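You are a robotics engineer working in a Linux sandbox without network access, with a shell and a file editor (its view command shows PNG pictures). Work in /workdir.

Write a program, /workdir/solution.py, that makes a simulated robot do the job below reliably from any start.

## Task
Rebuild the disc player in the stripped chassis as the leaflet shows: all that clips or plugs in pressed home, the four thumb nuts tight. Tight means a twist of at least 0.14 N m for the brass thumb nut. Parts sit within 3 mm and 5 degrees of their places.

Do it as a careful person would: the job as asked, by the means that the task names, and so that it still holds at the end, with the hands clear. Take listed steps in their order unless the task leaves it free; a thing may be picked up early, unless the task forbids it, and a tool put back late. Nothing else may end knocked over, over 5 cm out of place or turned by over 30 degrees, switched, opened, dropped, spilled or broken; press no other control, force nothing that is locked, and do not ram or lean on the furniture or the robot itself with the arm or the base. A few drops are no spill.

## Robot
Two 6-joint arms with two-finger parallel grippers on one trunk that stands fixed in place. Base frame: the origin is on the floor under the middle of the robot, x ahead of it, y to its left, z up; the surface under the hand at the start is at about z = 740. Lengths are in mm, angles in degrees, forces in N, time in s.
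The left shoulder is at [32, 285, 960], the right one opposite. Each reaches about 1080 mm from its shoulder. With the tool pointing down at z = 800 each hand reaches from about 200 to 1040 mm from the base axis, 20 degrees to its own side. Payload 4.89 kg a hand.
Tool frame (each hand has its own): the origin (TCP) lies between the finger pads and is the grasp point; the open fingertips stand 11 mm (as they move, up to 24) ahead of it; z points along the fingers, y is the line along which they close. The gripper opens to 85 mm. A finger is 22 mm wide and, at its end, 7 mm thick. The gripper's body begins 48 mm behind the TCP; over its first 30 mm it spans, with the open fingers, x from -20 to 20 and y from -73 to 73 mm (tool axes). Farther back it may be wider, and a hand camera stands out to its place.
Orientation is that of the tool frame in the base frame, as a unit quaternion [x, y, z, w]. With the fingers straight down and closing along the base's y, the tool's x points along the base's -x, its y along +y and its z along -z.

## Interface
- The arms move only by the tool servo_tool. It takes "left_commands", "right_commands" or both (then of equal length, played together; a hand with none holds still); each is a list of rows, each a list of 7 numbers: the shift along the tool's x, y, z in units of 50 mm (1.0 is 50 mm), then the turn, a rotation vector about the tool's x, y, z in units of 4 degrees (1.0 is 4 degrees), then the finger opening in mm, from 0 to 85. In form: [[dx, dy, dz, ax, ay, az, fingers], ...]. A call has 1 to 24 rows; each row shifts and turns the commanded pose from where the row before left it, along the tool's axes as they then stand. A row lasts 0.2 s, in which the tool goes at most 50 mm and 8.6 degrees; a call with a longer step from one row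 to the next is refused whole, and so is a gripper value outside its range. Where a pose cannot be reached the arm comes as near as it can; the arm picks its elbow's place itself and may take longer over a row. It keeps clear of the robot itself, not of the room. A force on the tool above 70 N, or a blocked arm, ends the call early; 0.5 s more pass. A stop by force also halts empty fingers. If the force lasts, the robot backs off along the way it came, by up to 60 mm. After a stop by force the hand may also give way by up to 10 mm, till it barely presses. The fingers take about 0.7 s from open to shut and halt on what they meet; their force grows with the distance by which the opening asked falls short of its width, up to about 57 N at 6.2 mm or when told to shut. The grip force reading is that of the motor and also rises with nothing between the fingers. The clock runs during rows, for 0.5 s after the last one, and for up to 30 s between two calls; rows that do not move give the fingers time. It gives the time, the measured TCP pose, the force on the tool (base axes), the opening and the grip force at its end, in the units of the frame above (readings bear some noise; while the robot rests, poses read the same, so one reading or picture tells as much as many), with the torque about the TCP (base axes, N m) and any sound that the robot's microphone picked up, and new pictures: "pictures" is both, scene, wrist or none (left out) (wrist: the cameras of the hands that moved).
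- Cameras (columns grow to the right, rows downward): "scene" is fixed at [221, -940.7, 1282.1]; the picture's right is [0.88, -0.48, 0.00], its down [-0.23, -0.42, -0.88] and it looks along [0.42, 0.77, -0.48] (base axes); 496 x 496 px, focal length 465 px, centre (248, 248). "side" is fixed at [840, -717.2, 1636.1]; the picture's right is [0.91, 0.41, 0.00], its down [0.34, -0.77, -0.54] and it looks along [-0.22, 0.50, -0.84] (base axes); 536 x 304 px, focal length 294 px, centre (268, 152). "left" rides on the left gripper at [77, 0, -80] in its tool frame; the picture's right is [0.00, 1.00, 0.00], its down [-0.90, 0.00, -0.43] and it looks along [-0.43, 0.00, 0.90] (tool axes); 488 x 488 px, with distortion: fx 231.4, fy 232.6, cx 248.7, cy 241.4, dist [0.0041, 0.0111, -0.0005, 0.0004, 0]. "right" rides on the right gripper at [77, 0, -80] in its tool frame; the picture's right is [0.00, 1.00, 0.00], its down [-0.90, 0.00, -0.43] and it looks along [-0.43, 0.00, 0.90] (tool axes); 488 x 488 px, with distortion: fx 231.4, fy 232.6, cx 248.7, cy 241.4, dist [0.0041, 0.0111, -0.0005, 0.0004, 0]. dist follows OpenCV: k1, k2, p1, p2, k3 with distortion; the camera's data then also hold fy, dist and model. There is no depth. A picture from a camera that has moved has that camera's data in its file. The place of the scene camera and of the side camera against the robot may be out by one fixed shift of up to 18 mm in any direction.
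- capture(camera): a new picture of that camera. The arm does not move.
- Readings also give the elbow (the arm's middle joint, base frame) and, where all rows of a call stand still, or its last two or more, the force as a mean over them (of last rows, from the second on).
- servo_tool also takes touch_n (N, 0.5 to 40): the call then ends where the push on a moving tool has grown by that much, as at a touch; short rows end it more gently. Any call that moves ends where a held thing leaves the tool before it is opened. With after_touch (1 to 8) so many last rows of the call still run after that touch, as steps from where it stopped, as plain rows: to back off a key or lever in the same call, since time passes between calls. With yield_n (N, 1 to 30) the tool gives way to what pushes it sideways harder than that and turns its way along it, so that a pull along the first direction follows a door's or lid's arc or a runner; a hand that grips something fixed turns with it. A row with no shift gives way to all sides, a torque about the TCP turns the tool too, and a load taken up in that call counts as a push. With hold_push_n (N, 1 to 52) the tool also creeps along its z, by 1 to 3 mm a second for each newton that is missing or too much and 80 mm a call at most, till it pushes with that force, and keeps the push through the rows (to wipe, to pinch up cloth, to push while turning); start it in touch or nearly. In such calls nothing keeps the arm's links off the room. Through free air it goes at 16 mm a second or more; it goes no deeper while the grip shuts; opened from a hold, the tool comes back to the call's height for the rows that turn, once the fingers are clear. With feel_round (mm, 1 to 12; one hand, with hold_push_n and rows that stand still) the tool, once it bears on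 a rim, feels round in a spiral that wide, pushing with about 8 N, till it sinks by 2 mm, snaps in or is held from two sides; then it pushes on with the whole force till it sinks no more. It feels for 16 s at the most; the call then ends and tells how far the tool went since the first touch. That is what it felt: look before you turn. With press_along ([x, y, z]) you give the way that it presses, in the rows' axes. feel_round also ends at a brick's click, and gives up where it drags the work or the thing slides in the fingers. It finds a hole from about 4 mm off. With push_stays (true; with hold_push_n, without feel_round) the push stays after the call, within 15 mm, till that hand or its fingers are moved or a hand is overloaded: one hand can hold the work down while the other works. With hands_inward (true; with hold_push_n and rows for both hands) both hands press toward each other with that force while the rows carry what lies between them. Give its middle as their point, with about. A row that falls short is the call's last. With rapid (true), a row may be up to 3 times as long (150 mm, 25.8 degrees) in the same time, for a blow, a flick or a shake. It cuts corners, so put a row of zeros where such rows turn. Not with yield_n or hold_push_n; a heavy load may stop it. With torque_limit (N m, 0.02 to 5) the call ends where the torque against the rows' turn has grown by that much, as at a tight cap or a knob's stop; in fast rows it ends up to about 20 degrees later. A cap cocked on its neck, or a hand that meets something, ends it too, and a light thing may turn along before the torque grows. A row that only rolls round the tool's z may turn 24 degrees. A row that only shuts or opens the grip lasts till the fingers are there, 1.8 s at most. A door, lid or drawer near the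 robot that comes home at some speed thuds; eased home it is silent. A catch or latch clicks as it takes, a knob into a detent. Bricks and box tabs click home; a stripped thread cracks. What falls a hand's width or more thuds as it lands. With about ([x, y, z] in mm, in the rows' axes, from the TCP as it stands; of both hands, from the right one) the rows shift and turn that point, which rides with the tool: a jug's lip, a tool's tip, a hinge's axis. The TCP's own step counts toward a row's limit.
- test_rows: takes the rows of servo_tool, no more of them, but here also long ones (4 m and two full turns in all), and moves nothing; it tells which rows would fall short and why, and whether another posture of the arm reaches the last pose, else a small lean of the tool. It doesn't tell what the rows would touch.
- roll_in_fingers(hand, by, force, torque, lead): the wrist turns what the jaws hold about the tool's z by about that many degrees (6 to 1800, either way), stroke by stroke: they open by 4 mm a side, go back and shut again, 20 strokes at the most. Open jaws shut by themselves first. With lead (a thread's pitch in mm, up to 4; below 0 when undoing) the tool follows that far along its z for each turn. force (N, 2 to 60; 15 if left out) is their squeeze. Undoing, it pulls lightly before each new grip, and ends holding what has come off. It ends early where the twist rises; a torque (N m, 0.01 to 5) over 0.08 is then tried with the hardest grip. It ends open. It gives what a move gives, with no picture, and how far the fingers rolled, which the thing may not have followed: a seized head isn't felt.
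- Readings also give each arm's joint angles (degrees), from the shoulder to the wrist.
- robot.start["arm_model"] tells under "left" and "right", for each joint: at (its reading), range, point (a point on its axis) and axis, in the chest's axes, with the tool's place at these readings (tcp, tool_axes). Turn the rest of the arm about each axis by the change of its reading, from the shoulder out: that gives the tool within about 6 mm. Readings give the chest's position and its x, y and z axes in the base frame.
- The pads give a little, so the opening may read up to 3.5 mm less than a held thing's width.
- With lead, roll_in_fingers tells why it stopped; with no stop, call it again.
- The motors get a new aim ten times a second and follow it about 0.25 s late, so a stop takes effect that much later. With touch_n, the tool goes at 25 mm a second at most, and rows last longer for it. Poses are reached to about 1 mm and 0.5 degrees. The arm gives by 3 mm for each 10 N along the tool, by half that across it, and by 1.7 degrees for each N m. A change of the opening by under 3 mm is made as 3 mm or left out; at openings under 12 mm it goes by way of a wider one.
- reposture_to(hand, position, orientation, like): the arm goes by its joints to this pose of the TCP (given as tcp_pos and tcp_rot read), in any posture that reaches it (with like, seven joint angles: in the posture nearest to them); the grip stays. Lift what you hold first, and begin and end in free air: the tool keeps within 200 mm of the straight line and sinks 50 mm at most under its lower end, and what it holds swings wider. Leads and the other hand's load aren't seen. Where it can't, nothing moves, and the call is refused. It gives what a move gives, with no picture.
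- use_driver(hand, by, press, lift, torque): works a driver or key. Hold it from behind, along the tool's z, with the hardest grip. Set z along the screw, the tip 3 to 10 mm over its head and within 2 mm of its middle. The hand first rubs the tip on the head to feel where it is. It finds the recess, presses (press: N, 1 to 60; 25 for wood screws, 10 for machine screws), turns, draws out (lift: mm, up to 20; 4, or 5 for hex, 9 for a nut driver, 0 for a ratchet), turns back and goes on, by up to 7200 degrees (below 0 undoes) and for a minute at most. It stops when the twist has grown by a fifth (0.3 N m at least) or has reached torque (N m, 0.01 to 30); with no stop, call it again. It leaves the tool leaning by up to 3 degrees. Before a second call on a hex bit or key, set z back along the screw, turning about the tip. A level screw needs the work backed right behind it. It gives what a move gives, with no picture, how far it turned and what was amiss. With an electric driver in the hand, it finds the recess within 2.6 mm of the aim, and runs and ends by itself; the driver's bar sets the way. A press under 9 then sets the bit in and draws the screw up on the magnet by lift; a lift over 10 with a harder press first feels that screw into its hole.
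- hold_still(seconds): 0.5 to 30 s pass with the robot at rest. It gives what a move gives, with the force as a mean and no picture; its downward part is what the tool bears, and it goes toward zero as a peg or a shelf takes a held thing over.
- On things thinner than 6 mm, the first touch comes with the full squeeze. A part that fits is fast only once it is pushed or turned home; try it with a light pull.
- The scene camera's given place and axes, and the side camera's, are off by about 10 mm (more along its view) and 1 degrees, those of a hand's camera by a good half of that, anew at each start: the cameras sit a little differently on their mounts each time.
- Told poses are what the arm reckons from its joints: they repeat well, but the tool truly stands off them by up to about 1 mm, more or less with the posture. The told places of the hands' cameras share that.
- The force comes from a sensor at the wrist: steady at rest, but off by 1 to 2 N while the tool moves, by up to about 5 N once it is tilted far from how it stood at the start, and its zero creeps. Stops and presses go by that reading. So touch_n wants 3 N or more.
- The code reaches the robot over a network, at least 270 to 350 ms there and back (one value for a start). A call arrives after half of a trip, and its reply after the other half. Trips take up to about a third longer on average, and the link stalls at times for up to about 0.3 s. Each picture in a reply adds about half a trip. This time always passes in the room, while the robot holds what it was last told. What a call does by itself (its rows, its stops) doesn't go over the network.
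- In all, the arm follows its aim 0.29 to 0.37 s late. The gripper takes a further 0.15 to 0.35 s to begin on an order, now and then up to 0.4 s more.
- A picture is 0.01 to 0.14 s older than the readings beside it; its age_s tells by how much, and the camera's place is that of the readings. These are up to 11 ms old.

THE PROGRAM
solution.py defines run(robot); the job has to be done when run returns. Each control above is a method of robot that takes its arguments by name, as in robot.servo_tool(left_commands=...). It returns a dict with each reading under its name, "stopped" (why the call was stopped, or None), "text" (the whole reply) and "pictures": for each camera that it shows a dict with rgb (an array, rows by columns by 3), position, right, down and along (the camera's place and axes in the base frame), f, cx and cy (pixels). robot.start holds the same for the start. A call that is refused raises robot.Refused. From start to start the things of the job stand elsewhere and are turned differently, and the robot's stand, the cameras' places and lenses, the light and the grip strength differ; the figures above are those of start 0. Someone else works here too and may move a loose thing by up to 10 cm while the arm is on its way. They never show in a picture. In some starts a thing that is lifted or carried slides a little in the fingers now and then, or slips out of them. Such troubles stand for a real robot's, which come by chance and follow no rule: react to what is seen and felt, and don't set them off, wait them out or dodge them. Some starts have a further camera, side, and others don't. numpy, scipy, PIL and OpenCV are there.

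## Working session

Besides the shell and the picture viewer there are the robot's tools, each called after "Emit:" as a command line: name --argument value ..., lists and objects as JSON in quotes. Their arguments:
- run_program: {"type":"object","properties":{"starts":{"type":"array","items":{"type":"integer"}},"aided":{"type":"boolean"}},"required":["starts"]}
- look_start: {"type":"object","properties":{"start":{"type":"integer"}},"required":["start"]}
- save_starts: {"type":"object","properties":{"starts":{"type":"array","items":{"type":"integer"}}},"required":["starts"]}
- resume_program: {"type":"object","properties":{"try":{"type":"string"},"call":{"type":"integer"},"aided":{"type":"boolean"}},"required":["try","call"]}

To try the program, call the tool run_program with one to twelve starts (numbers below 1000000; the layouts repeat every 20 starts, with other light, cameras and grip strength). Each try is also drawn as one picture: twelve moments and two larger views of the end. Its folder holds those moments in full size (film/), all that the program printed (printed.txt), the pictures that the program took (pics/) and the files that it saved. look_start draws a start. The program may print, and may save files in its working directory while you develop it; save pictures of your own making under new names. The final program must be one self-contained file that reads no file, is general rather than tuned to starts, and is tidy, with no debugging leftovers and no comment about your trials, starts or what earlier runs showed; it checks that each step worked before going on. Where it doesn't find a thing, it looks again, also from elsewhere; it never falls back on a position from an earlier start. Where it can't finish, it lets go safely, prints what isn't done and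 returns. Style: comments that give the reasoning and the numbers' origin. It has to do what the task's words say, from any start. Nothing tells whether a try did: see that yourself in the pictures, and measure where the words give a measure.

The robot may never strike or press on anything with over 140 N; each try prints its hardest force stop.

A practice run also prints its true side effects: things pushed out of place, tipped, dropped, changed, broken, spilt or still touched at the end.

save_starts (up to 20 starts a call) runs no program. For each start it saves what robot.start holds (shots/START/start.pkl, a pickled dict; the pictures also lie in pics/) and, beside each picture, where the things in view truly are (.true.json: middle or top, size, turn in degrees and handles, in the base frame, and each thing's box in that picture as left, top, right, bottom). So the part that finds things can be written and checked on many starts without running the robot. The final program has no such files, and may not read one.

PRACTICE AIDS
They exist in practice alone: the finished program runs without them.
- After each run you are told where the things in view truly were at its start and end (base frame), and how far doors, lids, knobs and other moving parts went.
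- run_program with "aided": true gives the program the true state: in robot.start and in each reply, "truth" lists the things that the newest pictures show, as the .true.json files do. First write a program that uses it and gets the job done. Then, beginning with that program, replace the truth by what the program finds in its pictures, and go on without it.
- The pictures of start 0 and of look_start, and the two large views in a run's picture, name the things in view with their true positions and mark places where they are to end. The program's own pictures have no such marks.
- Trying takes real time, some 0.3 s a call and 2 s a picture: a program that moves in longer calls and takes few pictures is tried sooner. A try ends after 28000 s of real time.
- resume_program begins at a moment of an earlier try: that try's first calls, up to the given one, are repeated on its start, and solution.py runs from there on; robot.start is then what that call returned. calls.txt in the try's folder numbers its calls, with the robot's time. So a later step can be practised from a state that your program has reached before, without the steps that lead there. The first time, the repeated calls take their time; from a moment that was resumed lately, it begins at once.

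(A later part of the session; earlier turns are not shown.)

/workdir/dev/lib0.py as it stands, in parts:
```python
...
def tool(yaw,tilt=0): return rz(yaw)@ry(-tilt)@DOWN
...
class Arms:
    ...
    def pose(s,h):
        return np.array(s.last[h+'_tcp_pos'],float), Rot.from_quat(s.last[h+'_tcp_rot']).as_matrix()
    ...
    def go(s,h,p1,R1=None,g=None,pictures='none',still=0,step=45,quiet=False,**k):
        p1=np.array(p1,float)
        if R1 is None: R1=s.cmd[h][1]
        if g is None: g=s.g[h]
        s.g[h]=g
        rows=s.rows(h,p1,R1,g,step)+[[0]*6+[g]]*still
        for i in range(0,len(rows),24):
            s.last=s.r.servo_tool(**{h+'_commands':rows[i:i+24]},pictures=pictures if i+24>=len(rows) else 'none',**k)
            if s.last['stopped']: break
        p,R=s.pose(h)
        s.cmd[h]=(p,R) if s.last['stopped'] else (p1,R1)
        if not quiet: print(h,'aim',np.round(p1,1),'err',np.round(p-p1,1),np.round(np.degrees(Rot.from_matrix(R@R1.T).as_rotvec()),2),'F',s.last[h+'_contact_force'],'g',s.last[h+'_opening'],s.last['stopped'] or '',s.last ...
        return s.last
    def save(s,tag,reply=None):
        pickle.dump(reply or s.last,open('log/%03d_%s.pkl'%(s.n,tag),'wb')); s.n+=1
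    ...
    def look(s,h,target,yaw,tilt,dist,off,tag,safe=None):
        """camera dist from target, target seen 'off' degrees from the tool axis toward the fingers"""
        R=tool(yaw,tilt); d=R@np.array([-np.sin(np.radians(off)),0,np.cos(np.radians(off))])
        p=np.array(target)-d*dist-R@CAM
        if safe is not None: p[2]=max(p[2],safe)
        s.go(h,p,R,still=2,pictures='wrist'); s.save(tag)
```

```bash
cd /workdir; head -22 runs/003_start0/printed.txt | cut -c1-500; python3 -c "
import pickle,glob,cv2,numpy as np
ims=[]
for f in sorted(glob.glob('runs/003_start0/log/*room*')):
    r=pickle.load(open(f,'rb')); ims.append(cv2.rotate(r['pictures']['left']['rgb'][...,::-1].copy(),cv2.ROTATE_180))
    if len(ims)in(3,4): print(r['text'])
ims.append(ims[0]*0)
cv2.imwrite('view/a.png',np.vstack([np.hstack(ims[:3]),np.hstack(ims[3:])]))
"
```

```text
left aim [ 600.  200. 1000.] err [-0.1 -0.1  0.3] [-0.23 -0.11  0.  ] F [0.0, -0.2, -0.1] g 85.2  1.3
[ 599.8  199.9 1000.4] [-0.001, 1.0, -0.001, 0.0]
[ 599.8  199.9 1000.4] [-0.001, 1.0, -0.001, 0.0]
[ 599.8  199.9 1000.4] [-0.001, 1.0, -0.001, 0.0]
dict_keys(['stopped', 'text', 'taken', 'pictures']) taken {'position': array([ 523.1,  200.3, 1081.5]), 'right': array([-0.0012,  1.    , -0.001 ]), 'down': array([0.9029, 0.0015, 0.4298]), 'along': array([ 4.298e-01, -4.000e-04, -9.029e-01]), 'f': 231.4, 'cx': 248.7, 'cy': 241.4, 'fy': 232.6, 'dist': array([ 0.0041,  0.0111, -0.0005,  0.0004,  0.    ]), 'model': 'radial', 'age_s': 0.035}
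left aim [ 500.  150. 1100.] err [-0.3 -0.1  0. ] [-0.06 -0.   -0.18] F [0.3, 3.7, -0.3] g 85.2  11.0
left aim [ 350.  150. 1100.] err [-0.4  0.3  0.1] [ 0.05 -0.03  0.07] F [0.6, 3.8, -0.2] g 85.2  13.4
left aim [ 500.  150. 1250.] err [-0.8 -0.5 -0.2] [ 0.19 -0.11  0.02] F [0.7, 4.2, -1.4] g 85.2  16.0
left aim [ 600.  150. 1250.] err [-51.3   0.1  -0.5] [ -2.1   -0.94 -15.16] F [1.0, 4.4, -0.2] g 85.2  18.2
left aim [ 650.  150. 1100.] err [-51.6 -18.2   0.7] [ -2.14  -0.77 -14.84] F [0.2, 0.9, -2.1] g 85.2  23.6
left aim [ 600.  200. 1000.] err [-35.4 -11.4  -2. ] [ -2.18  -0.92 -15.06] F [0.3, -0.6, -0.1] g 85.2  27.3
21.20821738243103
left aim [570.4 212.  830. ] err [-29.3 -11.3  -3.2] [ -2.07  -0.92 -15.06] F [0.0, -0.2, 0.2] g 85.2  29.5
left aim [516.7 212.  830. ] err [-27.    2.6  -4.2] [ -2.22  -0.91 -15.21] F [0.3, -1.2, -0.9] g 85.2  31.7
left aim [516.  157.6 830. ] err [-41.6   4.7  -2.3] [ -2.03  -0.89 -15.11] F [-0.4, -0.2, -0.2] g 85.2  36.1
left aim [516.  211.3 830. ] err [-27.2   3.   -4.2] [ -2.19  -1.16 -14.98] F [-0.1, -1.8, -0.7] g 85.2  38.3
left aim [516.  266.4 830. ] err [-13.4   1.1  -6.1] [ -2.27  -0.81 -15.27] F [-0.3, -0.4, -0.5] g 85.2  46.0
left aim [516.  212.7 830. ] err [-27.3   2.9  -4.4] [ -2.26  -1.29 -15.16] F [-0.1, 1.8, -0.4] g 85.2  48.2
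left aim [464.9 193.4 830. ] err [-30.   16.3  -4.9] [ -2.07  -0.83 -14.95] F [0.2, -0.5, -0.2] g 85.2  57.6
left aim [515.3 211.8 830. ] err [-27.8   2.8  -4.3] [ -2.21  -0.91 -14.7 ] F [0.2, 0.3, 0.4] g 85.2  59.8
left aim [515.3 211.8 910. ] err [-27.9   6.   -4.6] [ -2.21  -1.02 -14.81] F [0.7, -0.2, 0.1] g 85.2  61.4
left aim [738.4 215.  830. ] err [-33.6 -54.2   0.1] [ -2.18  -0.92 -15.17] F [-0.2, -0.4, -0.3] g 85.2  68.5
t: 16.0
left_tcp_pos: [499.2, 149.5, 1249.8]
left_tcp_rot: [0.579, -0.578, -0.406, -0.407]
left_contact_force: [0.7, 4.2, -1.4]
left_mean force: [0.63, 4.62, 0.25]
left_moment: [0.02, -0.07, 0.11]
left_opening: 85.2
left_finger_force: 0.1
left_joint angles: [37.0, 30.9, 0.0, 45.3, 17.2, 138.7, 155.8]
left_elbow: [230.0, 283.1, 1324.9]
right_tcp_pos: [552.6, -342.5, 1043.7]
right_tcp_rot: [-0.001, 1.0, 0.0, 0.0]
right_contact_force: [0.0, -0.3, 0.3]
right_mean force: [-0.06, -0.28, 0.23]
right_moment: [0.04, 0.01, 0.0]
right_opening: 85.2
right_finger_force: 0.1
right_joint angles: [-6.7, 0.1, 0.0, 104.5, 104.6, 90.0, -6.7]
right_elbow: [62.0, -412.9, 1384.9]
left joints allow a turn about the tool's z of: [60.0, -20.0]
chest position: [0.1, -0.0, 960.0]
chest axes: [[1.0, 0.0, 0.0], [0.0, 1.0, 0.0], [0.0, 0.0, 1.0]]
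t: 18.2
left_tcp_pos: [548.7, 150.1, 1249.5]
left_tcp_rot: [0.658, -0.506, -0.441, -0.34]
left_contact_force: [1.0, 4.4, -0.2]
left_moment: [-0.19, -0.04, 0.29]
left_opening: 85.2
left_finger_force: 0.1
left_joint angles: [31.2, 53.3, 0.0, 3.4, -3.5, 130.1, 159.9]
left_elbow: [348.0, 238.1, 1213.9]
left hand out of reach, approached as far as the arm can: row 5 (row 5: joint 3 at its end (1 is at the shoulder); short by 6.0 mm and 2.0 degrees)
right_tcp_pos: [552.7, -342.5, 1043.5]
right_tcp_rot: [-0.001, 1.0, 0.0, 0.0]
right_contact_force: [0.2, -1.0, 0.8]
right_moment: [0.13, 0.03, 0.0]
right_opening: 85.2
right_finger_force: 0.1
right_joint angles: [-6.7, 0.1, 0.0, 104.5, 104.6, 90.0, -6.7]
right_elbow: [62.0, -412.9, 1384.9]
left joints allow a turn about the tool's z of: [20.0, -10.0]
chest position: [0.1, -0.0, 960.0]
chest axes: [[1.0, 0.0, -0.0001], [0.0, 1.0, 0.0], [0.0001, 0.0, 1.0]]
```

View /workdir/view/a.png

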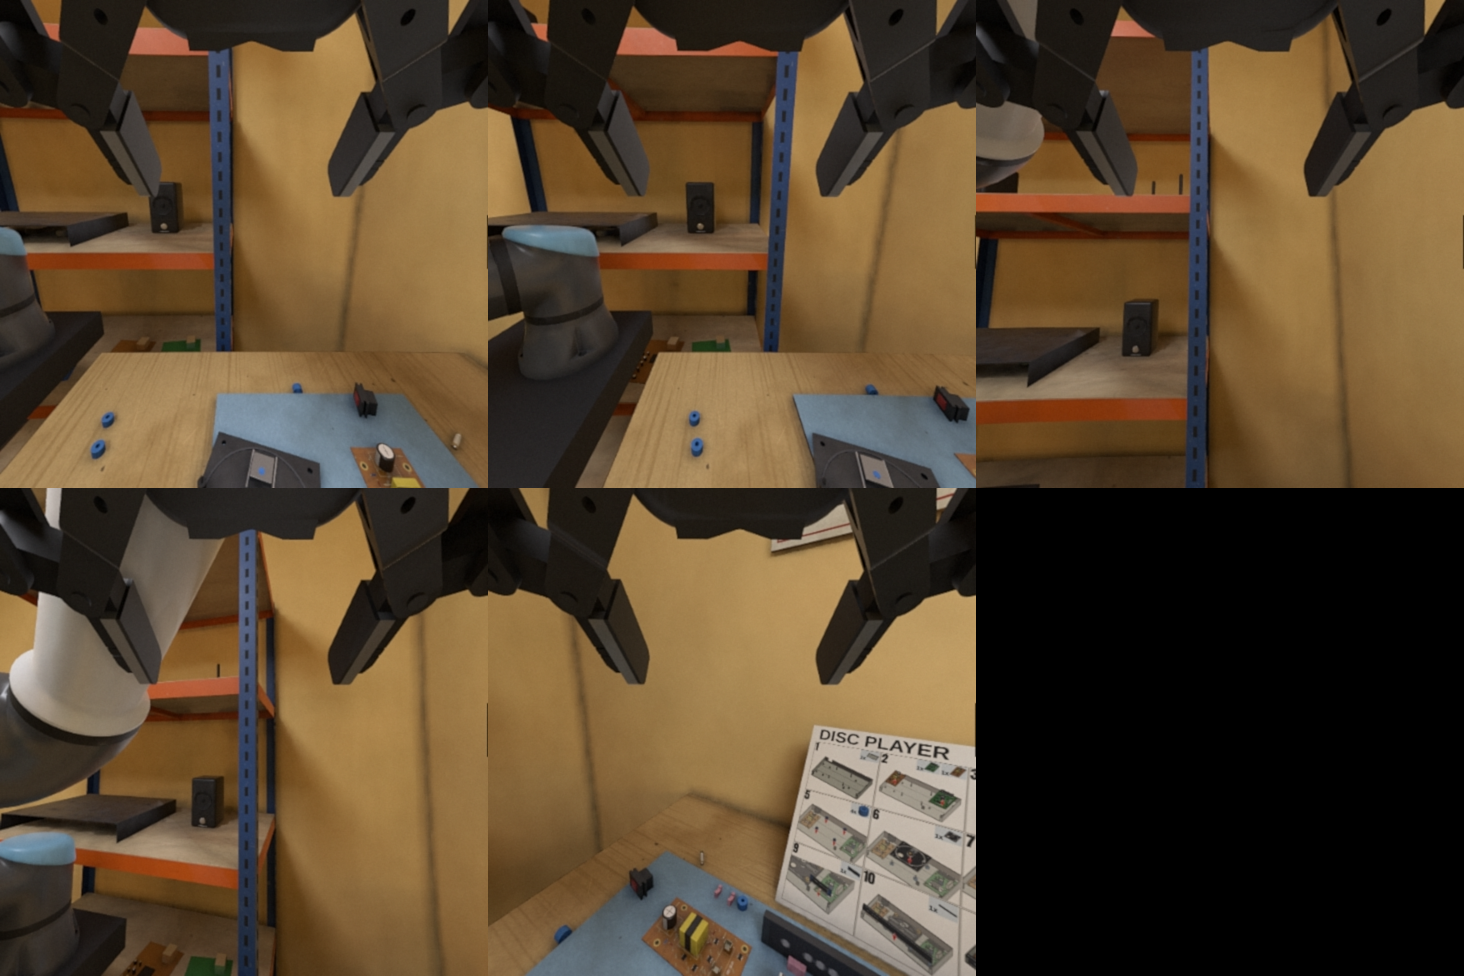

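```bash
cd /workdir && cat > dev/sheet.py <<'E'
import pickle,glob,cv2,numpy as np,sys
def load(f):
    r=pickle.load(open(f,'rb'))
    for c in('left','right'):
        if c in r['pictures']: return r,c,r['pictures'][c]
def sheet(pats,out,cols=4,crop=(0,0,488,330),k=1.0,gain=1.0,rot=True):
    ims=[]
    for pat in pats:
      for f in sorted(glob.glob(pat)):
        r,c,p=load(f); im=p['rgb'][crop[1]:crop[3],crop[0]:crop[2],::-1]
        if rot: im=im[::-1,::-1]
        im=cv2.resize(np.ascontiguousarray(im),None,fx=k,fy=k,interpolation=cv2.INTER_CUBIC)
        im=(255*(im/255.)**(1/gain)).astype(np.uint8)
        cv2.putText(im,f.split('/')[-1][:-4],(3,14),0,0.5,(0,255,255),1)
        ims.append(im)
    while len(ims)%cols: ims.append(ims[0]*0)
    cv2.imwrite(out,np.vstack([np.hstack(ims[i:i+cols]) for i in range(0,len(ims),cols)]))
if __name__=='__main__':
    import argparse
    ap=argparse.ArgumentParser();ap.add_argument('pats',nargs='+');ap.add_argument('-c',type=int,default=4);ap.add_argument('-k',type=float,default=1);ap.add_argument('-g',type=float,default=1)
    ap.add_argument('-b',default='0,0,488,330');ap.add_argument('-o',default='view/a.png');ap.add_argument('-n',action='store_true')
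    a=ap.parse_args(); sheet(a.pats,a.o,a.c,tuple(map(int,a.b.split(','))),a.k,a.g,not a.n)
E
python3 dev/sheet.py 'runs/003_start0/log/*dec*' -c 3 -k 1.6 -b 60,30,428,350 -g 1.2
```

```text
(no output)
```

View /workdir/view/a.png

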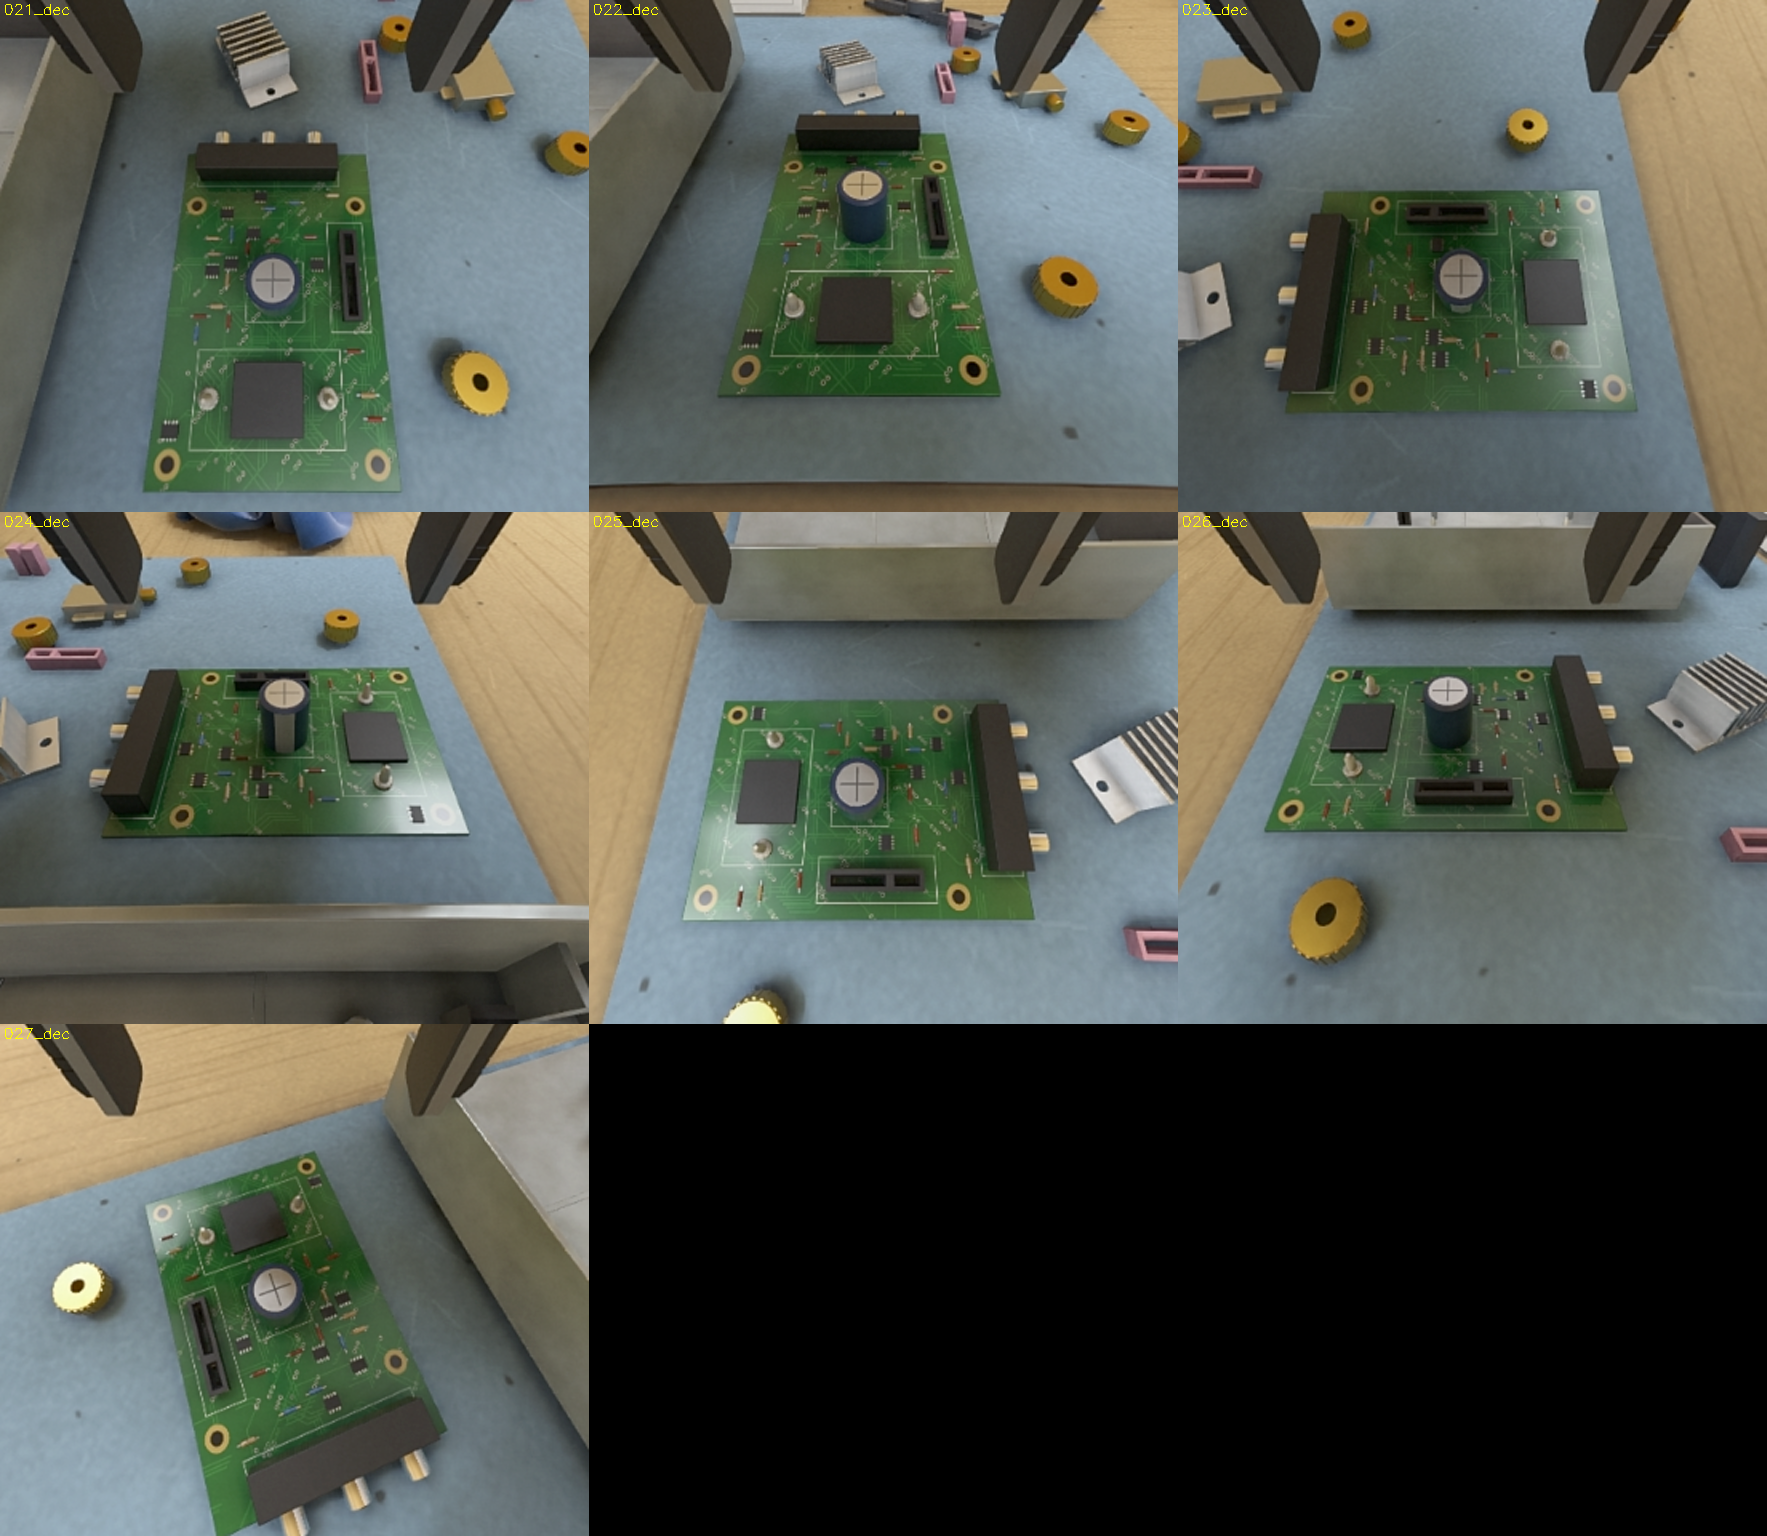

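```bash
cd /workdir && cat > dev/t_kin.py <<'E'
import pickle,glob,numpy as np
from scipy.spatial.transform import Rotation as Rot
np.set_printoptions(precision=2,suppress=True,linewidth=170)
s=pickle.load(open('shots/0/start.pkl','rb'))
def fk(m,q):
    R=np.eye(3);t=np.zeros(3);pts=[];axs=[]
    for i in range(7):
        p=np.array(m['point'][i]);a=np.array(m['axis'][i])
        pts.append(R@p+t);axs.append(R@a)
        Q=Rot.from_rotvec(a*np.radians(q[i]-m['at'][i])).as_matrix()
        t=t+R@(p-Q@p);R=R@Q
    return R@m['tcp']+t,R@np.array(m['tool_axes']).T,pts,axs
for f in sorted(glob.glob('runs/003_start0/log/*'))[::2]:
    r=pickle.load(open(f,'rb'));h='left' if 'left' in r['pictures'] else 'right'
    p,R,pts,axs=fk(s['arm_model'][h],r[h+'_joint angles'])
    Rm=Rot.from_quat(r[h+'_tcp_rot']).as_matrix();c=r['pictures'][h]
    Rc=np.array([c['right'],c['down'],c['along']]).T
    print(h,p+[0,0,960]-r[h+'_tcp_pos'],np.degrees(Rot.from_matrix(R@Rm.T).as_rotvec()),Rm.T@(c['position']-r[h+'_tcp_pos']),np.degrees(Rot.from_matrix(Rm.T@Rc).as_rotvec()),r[h+'_joint angles'])
for h in('left','right'):
    print(np.array(fk(s['arm_model'][h],[0,0,0,90,90,90,0])[2]),np.array(fk(s['arm_model'][h],[0,0,0,90,90,90,0])[3]),fk(s['arm_model'][h],[0,0,0,90,90,90,0])[:2])
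E
python3 dev/t_kin.py
```

```text
left [-0.02  0.2  -0.03] [0.08 0.07 0.04] [ 76.95   0.55 -81.11] [-20.06 -20.03  88.4 ] [33.8, 20.1, 0.0, 77.0, 63.6, 129.6, 136.0]
left [-0.28 -0.33  0.4 ] [-0.06  0.02 -0.  ] [ 76.41   0.12 -81.1 ] [-19.99 -19.98  88.44] [37.0, 30.9, 0.0, 45.3, 17.2, 138.7, 155.8]
left [ 0.28 -0.09  0.57] [ 0.01 -0.06 -0.  ] [ 76.54   0.63 -81.07] [-19.99 -19.97  88.4 ] [30.3, 10.4, 0.0, 105.5, 147.2, 130.4, 49.7]
left [ 0.34 -0.13  0.26] [-0.05 -0.08  0.  ] [ 76.82   0.44 -81.  ] [-19.98 -20.01  88.38] [6.5, 14.5, 0.0, 140.6, 175.9, 84.9, -7.4]
left [-0.39 -0.29 -0.42] [ 0.    0.13 -0.04] [ 76.74   0.45 -80.87] [-19.94 -20.04  88.32] [-2.2, 14.4, 0.0, 128.4, 137.2, 68.6, -108.5]
left [0.37 0.17 0.25] [ 0.02  0.05 -0.02] [ 76.51   0.27 -81.03] [-20.03 -19.92  88.45] [18.3, 17.7, 0.0, 124.5, 142.7, 108.0, 93.3]
left [-0.18 -0.    0.19] [ 0.04  0.04 -0.12] [ 76.68   0.33 -80.94] [-19.99 -20.06  88.4 ] [6.1, 20.4, 0.0, 113.6, 115.1, 84.1, -170.1]
left [-0.39 -0.51 -0.41] [-0.03  0.02 -0.2 ] [ 76.62   0.69 -80.91] [-19.94 -20.03  88.45] [8.9, 29.1, 0.0, 113.7, 163.7, 85.9, -4.8]
left [-0.41 -0.04 -0.26] [ 0.05  0.11 -0.09] [ 76.76   0.91 -81.02] [-19.9  -20.06  88.42] [2.2, 31.8, 0.0, 100.0, 127.8, 68.3, -103.7]
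left [ 0.04  0.76 -0.24] [0.05 0.02 0.04] [ 76.58   0.36 -81.22] [-20.01 -19.96  88.38] [17.1, 33.9, 0.0, 96.6, 131.2, 108.0, 92.3]
left [-0.13  0.   -0.07] [-0.03  0.04 -0.02] [ 76.76   0.5  -80.95] [-20.06 -20.02  88.34] [8.0, 38.8, 0.0, 82.3, 102.4, 83.5, -168.2]
right [ 0.42 -0.13  0.47] [ 0.03 -0.04 -0.02] [ 77.57   0.33 -80.34] [-19.95 -19.91  88.36] [-7.5, 15.5, 0.0, 136.3, 171.7, 87.3, -7.0]
right [-0.1  -0.35  0.1 ] [ 0.07 -0.03 -0.05] [ 77.56   0.17 -80.54] [-20.   -19.91  88.36] [3.6, 20.1, 0.0, 119.8, 138.7, 110.1, 94.2]
right [ 0.03  0.07 -0.34] [ 0.07 -0.01  0.01] [ 77.81   0.07 -79.99] [-20.04 -20.    88.36] [-15.9, 16.3, 0.0, 123.7, 134.3, 70.7, -106.8]
[[ 60.   420.     0.  ]
 [ 60.   281.99   0.  ]
 [ 60.   281.99   0.  ]
 [ 59.95 413.01 424.98]
 [451.97 413.   424.98]
 [451.96 286.01 424.98]
 [552.   286.02 324.96]] [[ 0.  0. -1.]
 [-0.  1.  0.]
 [ 0.  0.  0.]
 [-0.  1.  0.]
 [ 0. -1. -0.]
 [ 1.  0.  0.]
 [ 0. -0.  1.]] (array([552.01, 285.99, 182.96]), array([[-1.,  0., -0.],
       [ 0.,  1.,  0.],
       [ 0.,  0., -1.]]))
[[  60.   -420.      0.  ]
 [  60.02 -281.97    0.  ]
 [  60.02 -281.97   -0.  ]
 [  60.01 -413.05  425.  ]
 [ 451.99 -413.03  424.97]
 [ 451.98 -285.98  424.97]
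 [ 552.01 -285.98  324.93]] [[ 0.  0.  1.]
 [-0.  1.  0.]
 [ 0.  0.  0.]
 [-0.  1. -0.]
 [ 0. -1. -0.]
 [-1. -0.  0.]
 [-0.  0. -1.]] (array([ 551.99, -285.97,  182.93]), array([[-1., -0., -0.],
       [-0.,  1.,  0.],
       [ 0.,  0., -1.]]))
```

```bash
cd /workdir && python3 - <<'E'
import re
s=open('dev/lib0.py').read()
s=s.replace("""            if s.last['stopped']: break
        p,R=s.pose(h)
        s.cmd[h]=(p,R) if s.last['stopped'] else (p1,R1)""","""            short='out of reach' in s.last['text']
            if short: print([l for l in s.last['text'].split('\\n') if 'out of reach' in l])
            if s.last['stopped'] or short: break
        p,R=s.pose(h)
        s.cmd[h]=(p,R) if s.last['stopped'] or short else (p1,R1)""")
s=s.replace("s.go(h,p,R,still=2,pictures='wrist'); s.save(tag)","s.go(h,p,R,still=2,pictures='wrist',quiet=True); s.save(tag)")
open('dev/lib0.py','w').write(s)
E
cat > solution.py <<'E'
import sys; sys.path.insert(0,'/workdir/dev')
from lib0 import *
def run(robot):
    a=Arms(robot); t0=time.time()
    T={}
    for t in robot.start['truth']: T.setdefault(t['name'].split()[-1] if 'board' not in t['name'] else t['name'].split()[1],[]).append(np.array(t['centre']))
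    C=T['chassis'][0]
    def orbit(h,c,name,yaws,safe,d0=115,d1=125,tilt=25):
        for yaw in yaws:
            a.look(h,c,yaw,0,d0,8,name,safe=safe)
            a.look(h,c,yaw,tilt,d1,25,name,safe=safe)
        a.go(h,np.r_[a.cmd[h][0][:2],900],quiet=True)
    a.go('right',[500,-450,1000],tool(0))
    a.go('left',[600,400,950],tool(0))
    orbit('left',T['drive'][0],'drive',(90,0,-90,-160),830,130,140)
    orbit('left',T['mains'][0],'mains',(-160,-90,0,90),820)
    orbit('left',T['block'][0],'switch',(90,45,0,-45,-90,-160),800,100,115,35)
    orbit('left',T['fuse'][0]*[1,1,0]+[0,0,743],'fuse',(0,),800,100,115,10)
    orbit('left',T['damper'][0],'damper',(0,),775,100,115,35)
    a.go('left',[500,450,1000],tool(0))
    a.go('right',[600,-250,950],tool(0))
    orbit('right',T['cooler'][0],'cooler',(0,-90,90),810,100,115,35)
    orbit('right',T['module'][0],'tuner',(90,0,-90),810,100,115,35)
    orbit('right',T['display'][0],'display',(-90,0,90),815,110,115,35)
    orbit('right',T['nut'][1],'nut',(0,),785,100,115,35)
    a.look('right',C+[130,-380,-20],0,0,250,15,'over')
    print(a.last['truth'])
    print(time.time()-t0)
E
```

```text
(no output)
```

Emit:
run_program --starts '[16]' --aided true

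```text
start 16: the program ran to its end; ended at 196 s after 67 calls; force stops 1, the hardest at 98 N; side effects: none; picture: runs/004_start16/film.png
truly, at the start (base frame, mm): stripped player chassis middle [677.0, 75.0, 777.0], turned -90.0 degrees; mains switch block middle [860.0, 472.0, 762.0], turned 165.0 degrees; blue rubber damper middle [491.0, 455.0, 746.0], turned -53.0 degrees; blue rubber damper middle [512.0, 346.0, 746.0], turned -90.0 degrees; blue rubber damper middle [785.0, 467.0, 754.0], turned -73.0 degrees; blue rubber damper middle [694.0, 508.0, 754.0], turned 145.0 degrees; black disc drive middle [647.0, 360.0, 764.0], turned -90.0 degrees; blue display board middle [826.0, -297.0, 766.0], turned -90.0 degrees; black front panel middle [834.0, 115.0, 771.0], turned -90.0 degrees; brown mains board middle [784.0, 365.0, 762.0], turned 0.0 degrees; green decoder board middle [650.0, -187.0, 762.0], turned -90.0 degrees; white ceramic fuse middle [896.0, 290.0, 743.0], turned -142.0 degrees; finned cooler middle [767.0, -292.0, 758.0], turned -120.0 degrees; tuner module middle [787.0, -179.0, 754.0], turned 102.0 degrees; brass thumb nut middle [706.0, -261.0, 754.0], turned 2.0 degrees; brass thumb nut middle [554.0, -319.0, 749.0], turned 160.0 degrees
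truly, at the end (base frame, mm): stripped player chassis middle [677.0, 75.0, 777.0], turned -90.0 degrees; mains switch block middle [860.0, 472.0, 762.0], turned 165.0 degrees; blue rubber damper middle [491.0, 455.0, 746.0], turned -53.0 degrees; blue rubber damper middle [512.0, 346.0, 746.0], turned -90.0 degrees; blue rubber damper middle [785.0, 467.0, 754.0], turned -73.0 degrees; blue rubber damper middle [694.0, 508.0, 754.0], turned 145.0 degrees; black disc drive middle [647.0, 360.0, 764.0], turned -90.0 degrees; blue display board middle [826.0, -297.0, 766.0], turned -90.0 degrees; black front panel middle [834.0, 115.0, 771.0], turned -90.0 degrees; brown mains board middle [784.0, 365.0, 762.0], turned 0.0 degrees; green decoder board middle [650.0, -187.0, 762.0], turned -90.0 degrees; finned cooler middle [767.0, -292.0, 758.0], turned -120.0 degrees; tuner module middle [787.0, -179.0, 754.0], turned 102.0 degrees; brass thumb nut middle [706.0, -261.0, 754.0], turned 2.0 degrees; brass thumb nut middle [554.0, -319.0, 749.0], turned 160.0 degrees; brass thumb nut middle [705.0, -309.0, 754.0], turned 119.0 degrees
] g 85.3  115.4
right aim [ 600. -250.  950.] err [0.7 0.3 0.7] [-0.11  0.11  0.  ] F [-0.5, 0.0, 0.0] g 85.3  117.6
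[{'name': 'stripped player chassis', 'centre': [677.0, 75.0, 777.0], 'size': [361.0, 200.0, 59.0], 'yaw': -90.0, 'tilt': 0, 'foot_top_z': [748.0, 807.0]}, {'name': 'mains switch block', 'centre': [860.0, 472.0, 762.0], 'size': [38.0, 28.0, 28.0], 'yaw': 165.0, 'tilt': 0, 'foot_top_z': [748.0, 776.0]}, {'name': 'blue rubber damper', 'centre': [491.0, 455.0, 746.0], 'size': [16.0, 16.0, 12.0], 'yaw': -53.0, 'tilt': 0, 'foot_top_z': [740.0, 752.0]}, {'name': 'blue rubber damper', 'centre': [512.0, 346.0, 746.0], 'size': [16.0, 16.0, 12.0], 'yaw': -90.0, 'tilt': 0, 'foot_top_z': [740.0, 752.0]}, {'name': 'blue rubber damper', 'centre': [785.0, 467.0, 754.0], 'size': [16.0, 16.0, 12.0], 'yaw': -73.0, 'tilt': 0, 'foot_top_z': [748.0, 760.0]}, {'name': 'blue rubber damper', 'centre': [694.0, 508.0, 754.0], 'size': [16.0, 16.0, 12.0], 'yaw': 145.0, 'tilt': 0, 'foot_top_z': [748.0, 760.0]}, {'name': 'black disc drive', 'centre': [647.0, 360.0, 764.0], 'size': [136.0, 136.0, 32.0], 'yaw': -90.0, 'tilt': 0, 'foot_top_z': [748.0, 780.0]}, {'name': 'blue display board', 'centre': [826.0, -297.0, 766.0], 'size': [100.0, 10.0, 36.0], 'yaw': -90.0, 'tilt': 1, 'foot_top_z': [748.0, 784.0]}, {'name': 'black front panel', 'centre': [834.0, 115.0, 771.0], 'size': [355.0, 10.0, 46.0], 'yaw': -90.0, 'tilt': 0, 'foot_top_z': [748.0, 794.0]}, {'name': 'brown mains board', 'centre': [784.0, 365.0, 762.0], 'size': [68.0, 130.0, 28.0], 'yaw': 0.0, 'tilt': 0, 'foot_top_z': [748.0, 776.0]}, {'name': 'green decoder board', 'centre': [650.0, -187.0, 762.0], 'size': [88.0, 136.0, 28.0], 'yaw': -90.0, 'tilt': 0, 'foot_top_z': [748.0, 776.0]}, {'name': 'finned cooler', 'centre': [767.0, -292.0, 758.0], 'size': [54.0, 28.0, 21.0], 'yaw': -120.0, 'tilt': 0, 'foot_top_z': [748.0, 769.0]}, {'name': 'tuner module',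 'centre': [787.0, -179.0, 754.0], 'size': [12.0, 51.0, 33.0], 'yaw': 102.0, 'tilt': 90, 'foot_top_z': [748.0, 760.0]}, {'name': 'brass thumb nut', 'centre': [706.0, -261.0, 754.0], 'size': [19.0, 19.0, 13.0], 'yaw': 2.0, 'tilt': 0, 'foot_top_z': [748.0, 761.0]}, {'name': 'brass thumb nut', 'centre': [554.0, -319.0, 749.0], 'size': [19.0, 19.0, 13.0], 'yaw': 160.0, 'tilt': 44, 'foot_top_z': [736.0, 762.0]}, {'name': 'brass thumb nut', 'centre': [705.0, -309.0, 754.0], 'size': [19.0, 19.0, 13.0], 'yaw': 119.0, 'tilt': 0, 'foot_top_z': [748.0, 761.0]}]
159.67937874794006
```

```bash
cd /workdir && head -c 1500 runs/004_start16/printed.txt; python3 - <<'E'
import pickle,glob
for f in sorted(glob.glob('runs/004_start16/log/*')):
    r=pickle.load(open(f,'rb'))
    if r['stopped']: print(f,r['stopped'],r['left_tcp_pos'],r['left_tcp_rot'],r['left_joint angles'])
E
python3 dev/sheet.py 'runs/004_start16/log/*drive*' 'runs/004_start16/log/*mains*' -c 4 -k 1.3 -b 60,30,428,330 -g 1.5
```

```text
right aim [ 500. -450. 1000.] err [0.2 0.3 0.4] [ 0.23 -0.11  0.  ] F [0.0, 0.0, 0.4] g 85.3  2.3
left aim [600. 400. 950.] err [-0.2 -0.1  0.2] [-0.11 -0.23  0.  ] F [0.0, 1.0, 0.5] g 85.3  3.9
['left hand out of reach, approached as far as the arm can: row 5 (row 5: joint 3, 6 at its end (1 is at the shoulder); short by 8.0 mm and 4.0 degrees)']
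['left hand out of reach, approached as far as the arm can: row 1 (row 1: joint 3, 6 at its end (1 is at the shoulder); short by 12.0 mm and 0.0 degrees)']
left aim [ 500.  450. 1000.] err [ -2.5 -12.5   0.3] [ 0.46 -0.23  1.38] F [-0.3, 0.8, -0.1] g 85.3  115.4
right aim [ 600. -250.  950.] err [0.7 0.3 0.7] [-0.11  0.11  0.  ] F [-0.5, 0.0, 0.0] g 85.3  117.6
[{'name': 'stripped player chassis', 'centre': [677.0, 75.0, 777.0], 'size': [361.0, 200.0, 59.0], 'yaw': -90.0, 'tilt': 0, 'foot_top_z': [748.0, 807.0]}, {'name': 'mains switch block', 'centre': [860.0, 472.0, 762.0], 'size': [38.0, 28.0, 28.0], 'yaw': 165.0, 'tilt': 0, 'foot_top_z': [748.0, 776.0]}, {'name': 'blue rubber damper', 'centre': [491.0, 455.0, 746.0], 'size': [16.0, 16.0, 12.0], 'yaw': -53.0, 'tilt': 0, 'foot_top_z': [740.0, 752.0]}, {'name': 'blue rubber damper', 'centre': [512.0, 346.0, 746.0], 'size': [16.0, 16.0, 12.0], 'yaw': -90.0, 'tilt': 0, 'foot_top_z': [740.0, 752.0]}, {'name': 'blue rubber damper', 'centre': [785.0, 467.0, 754.0], 'size': [16.0, 16.0, 12.0], 'yaw': -73.0, 'tilt': 0, 'foot_top_z': [748.0, 760.0]}, {'name': 'blue rubber damper', 'centre'runs/004_start16/log/028_fuse.pkl stopped in row 24 (left hand): the force on the tool passed its limit at 98 N (the readings are from after the stop); the commanded pose is now the measured one [936.8, 304.3, 805.2] [0.12, 0.992, -0.018, -0.032] [-1.7, 70.7, 0.0, 26.3, 93.0, 88.4, -15.5]
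```

View /workdir/view/a.png

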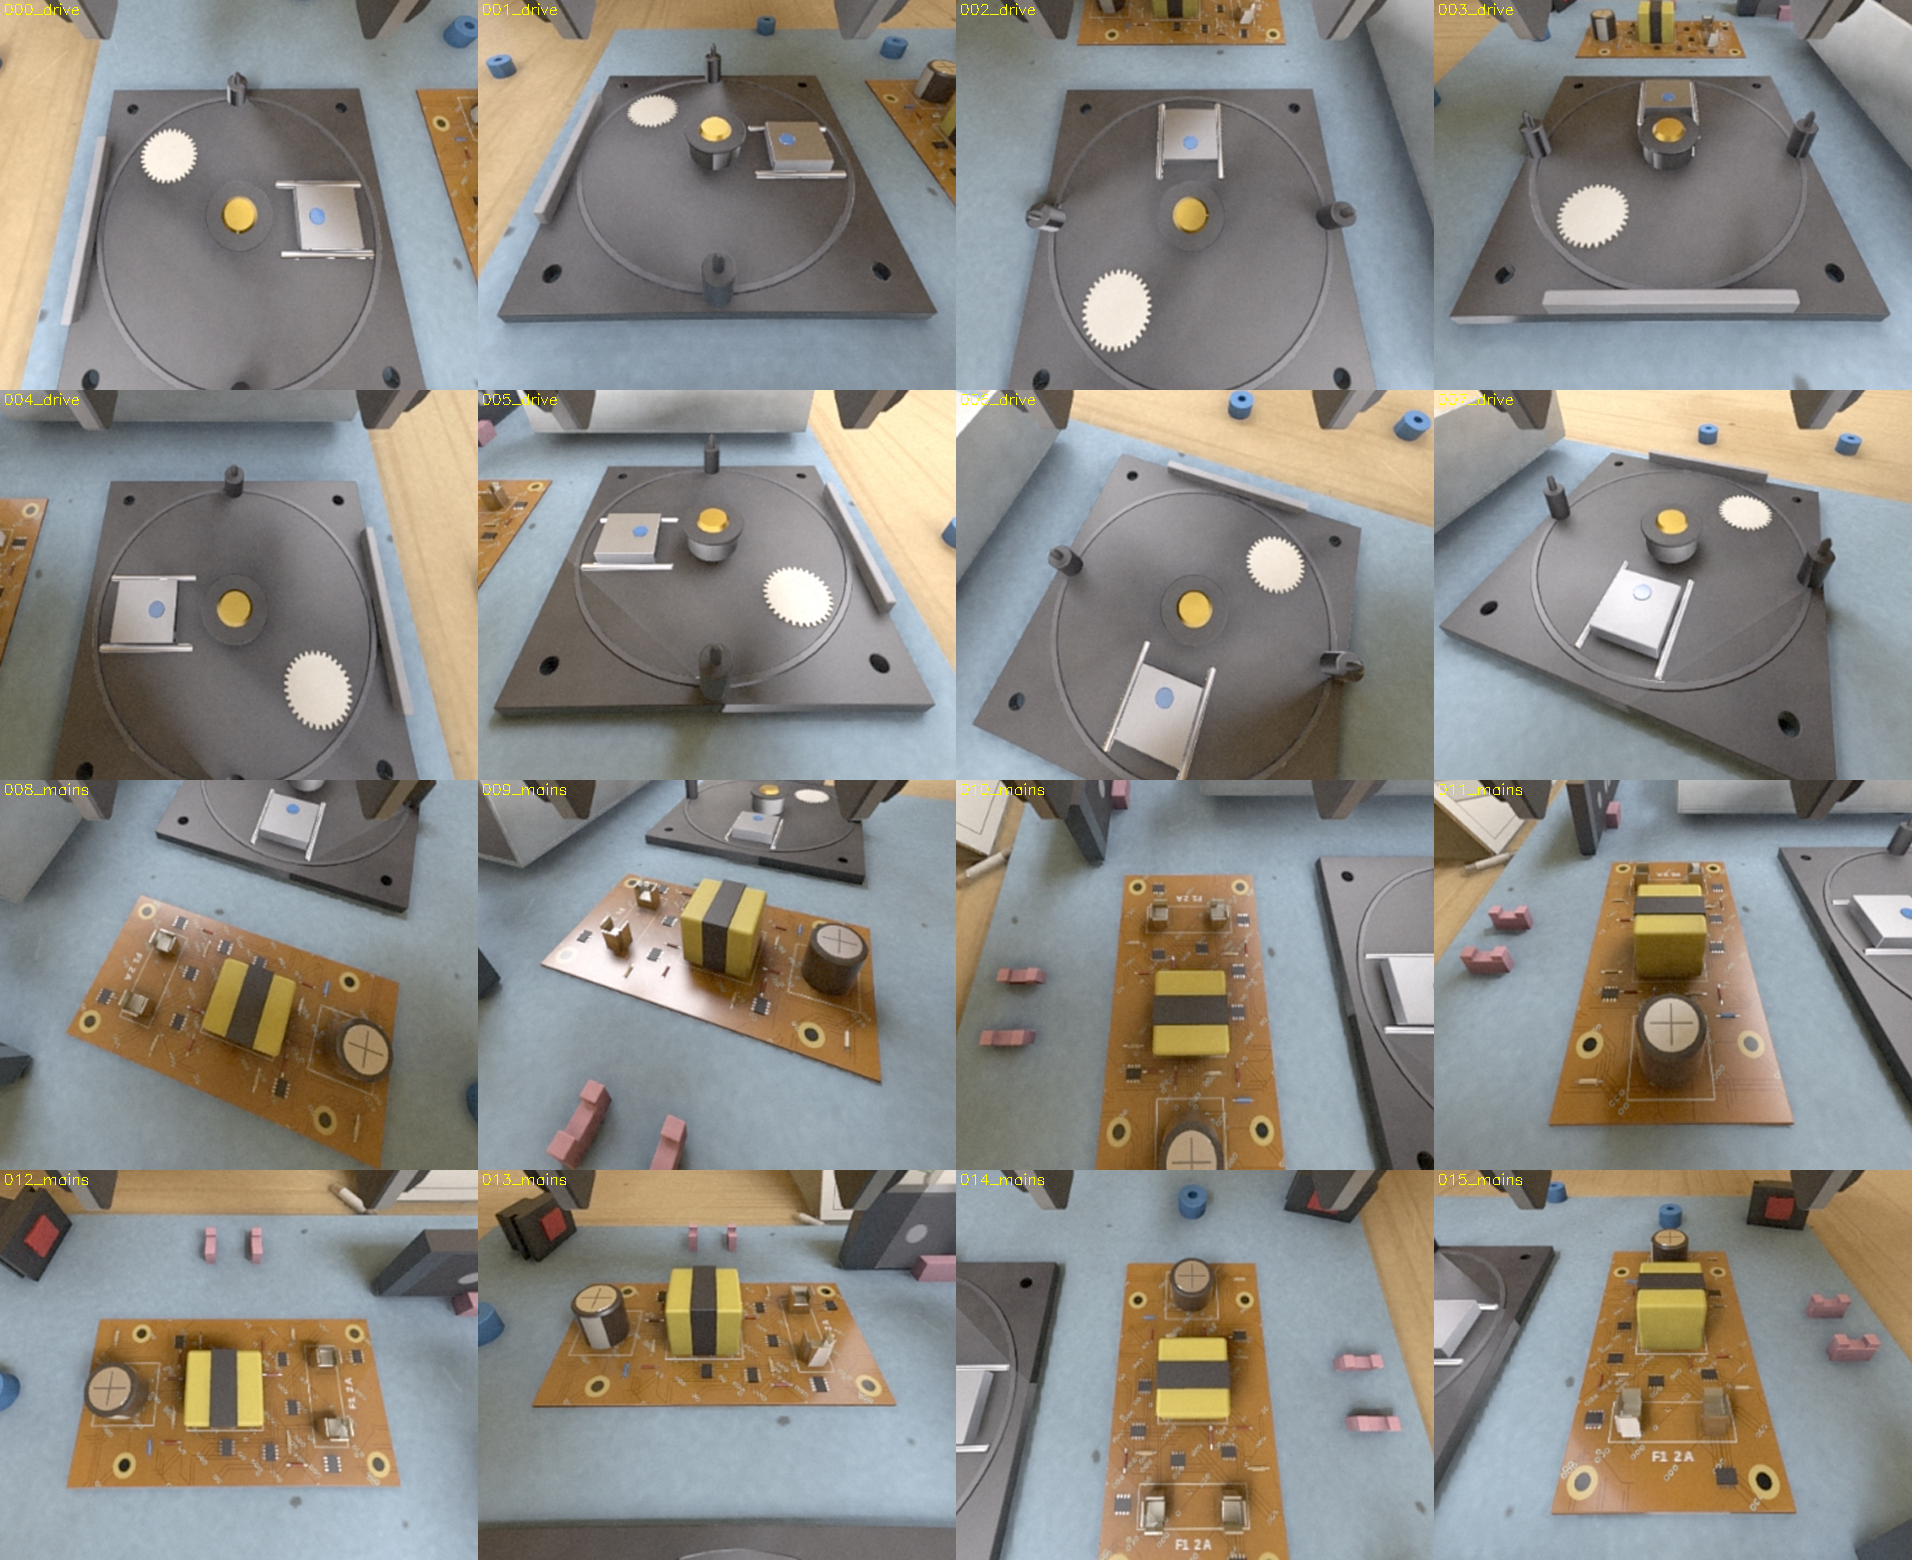

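```bash
cd /workdir && python3 dev/sheet.py 'runs/004_start16/log/*switch*' 'runs/004_start16/log/*fuse*' 'runs/004_start16/log/*damper*' -c 6 -k 2.1 -b 170,110,320,280 -g 1.7;  python3 dev/sheet.py 'runs/004_start16/log/*cooler*' 'runs/004_start16/log/*tuner*' 'runs/004_start16/log/*display*' 'runs/004_start16/log/*nut*'  -c 6 -k 1.5 -b 140,90,350,300 -g 1.4 -o view/b.png
```

```text
Traceback (most recent call last):
  File "/workdir/dev/sheet.py", line 22, in <module>
    a=ap.parse_args(); sheet(a.pats,a.o,a.c,tuple(map(int,a.b.split(','))),a.k,a.g,not a.n)
                       ~~~~~^^^^^^^^^^^^^^^^^^^^^^^^^^^^^^^^^^^^^^^^^^^^^^^^^^^^^^^^^^^^^^^
  File "/workdir/dev/sheet.py", line 10, in sheet
    r,c,p=load(f); im=p['rgb'][crop[1]:crop[3],crop[0]:crop[2],::-1]
    ^^^^^
TypeError: cannot unpack non-iterable NoneType object
```

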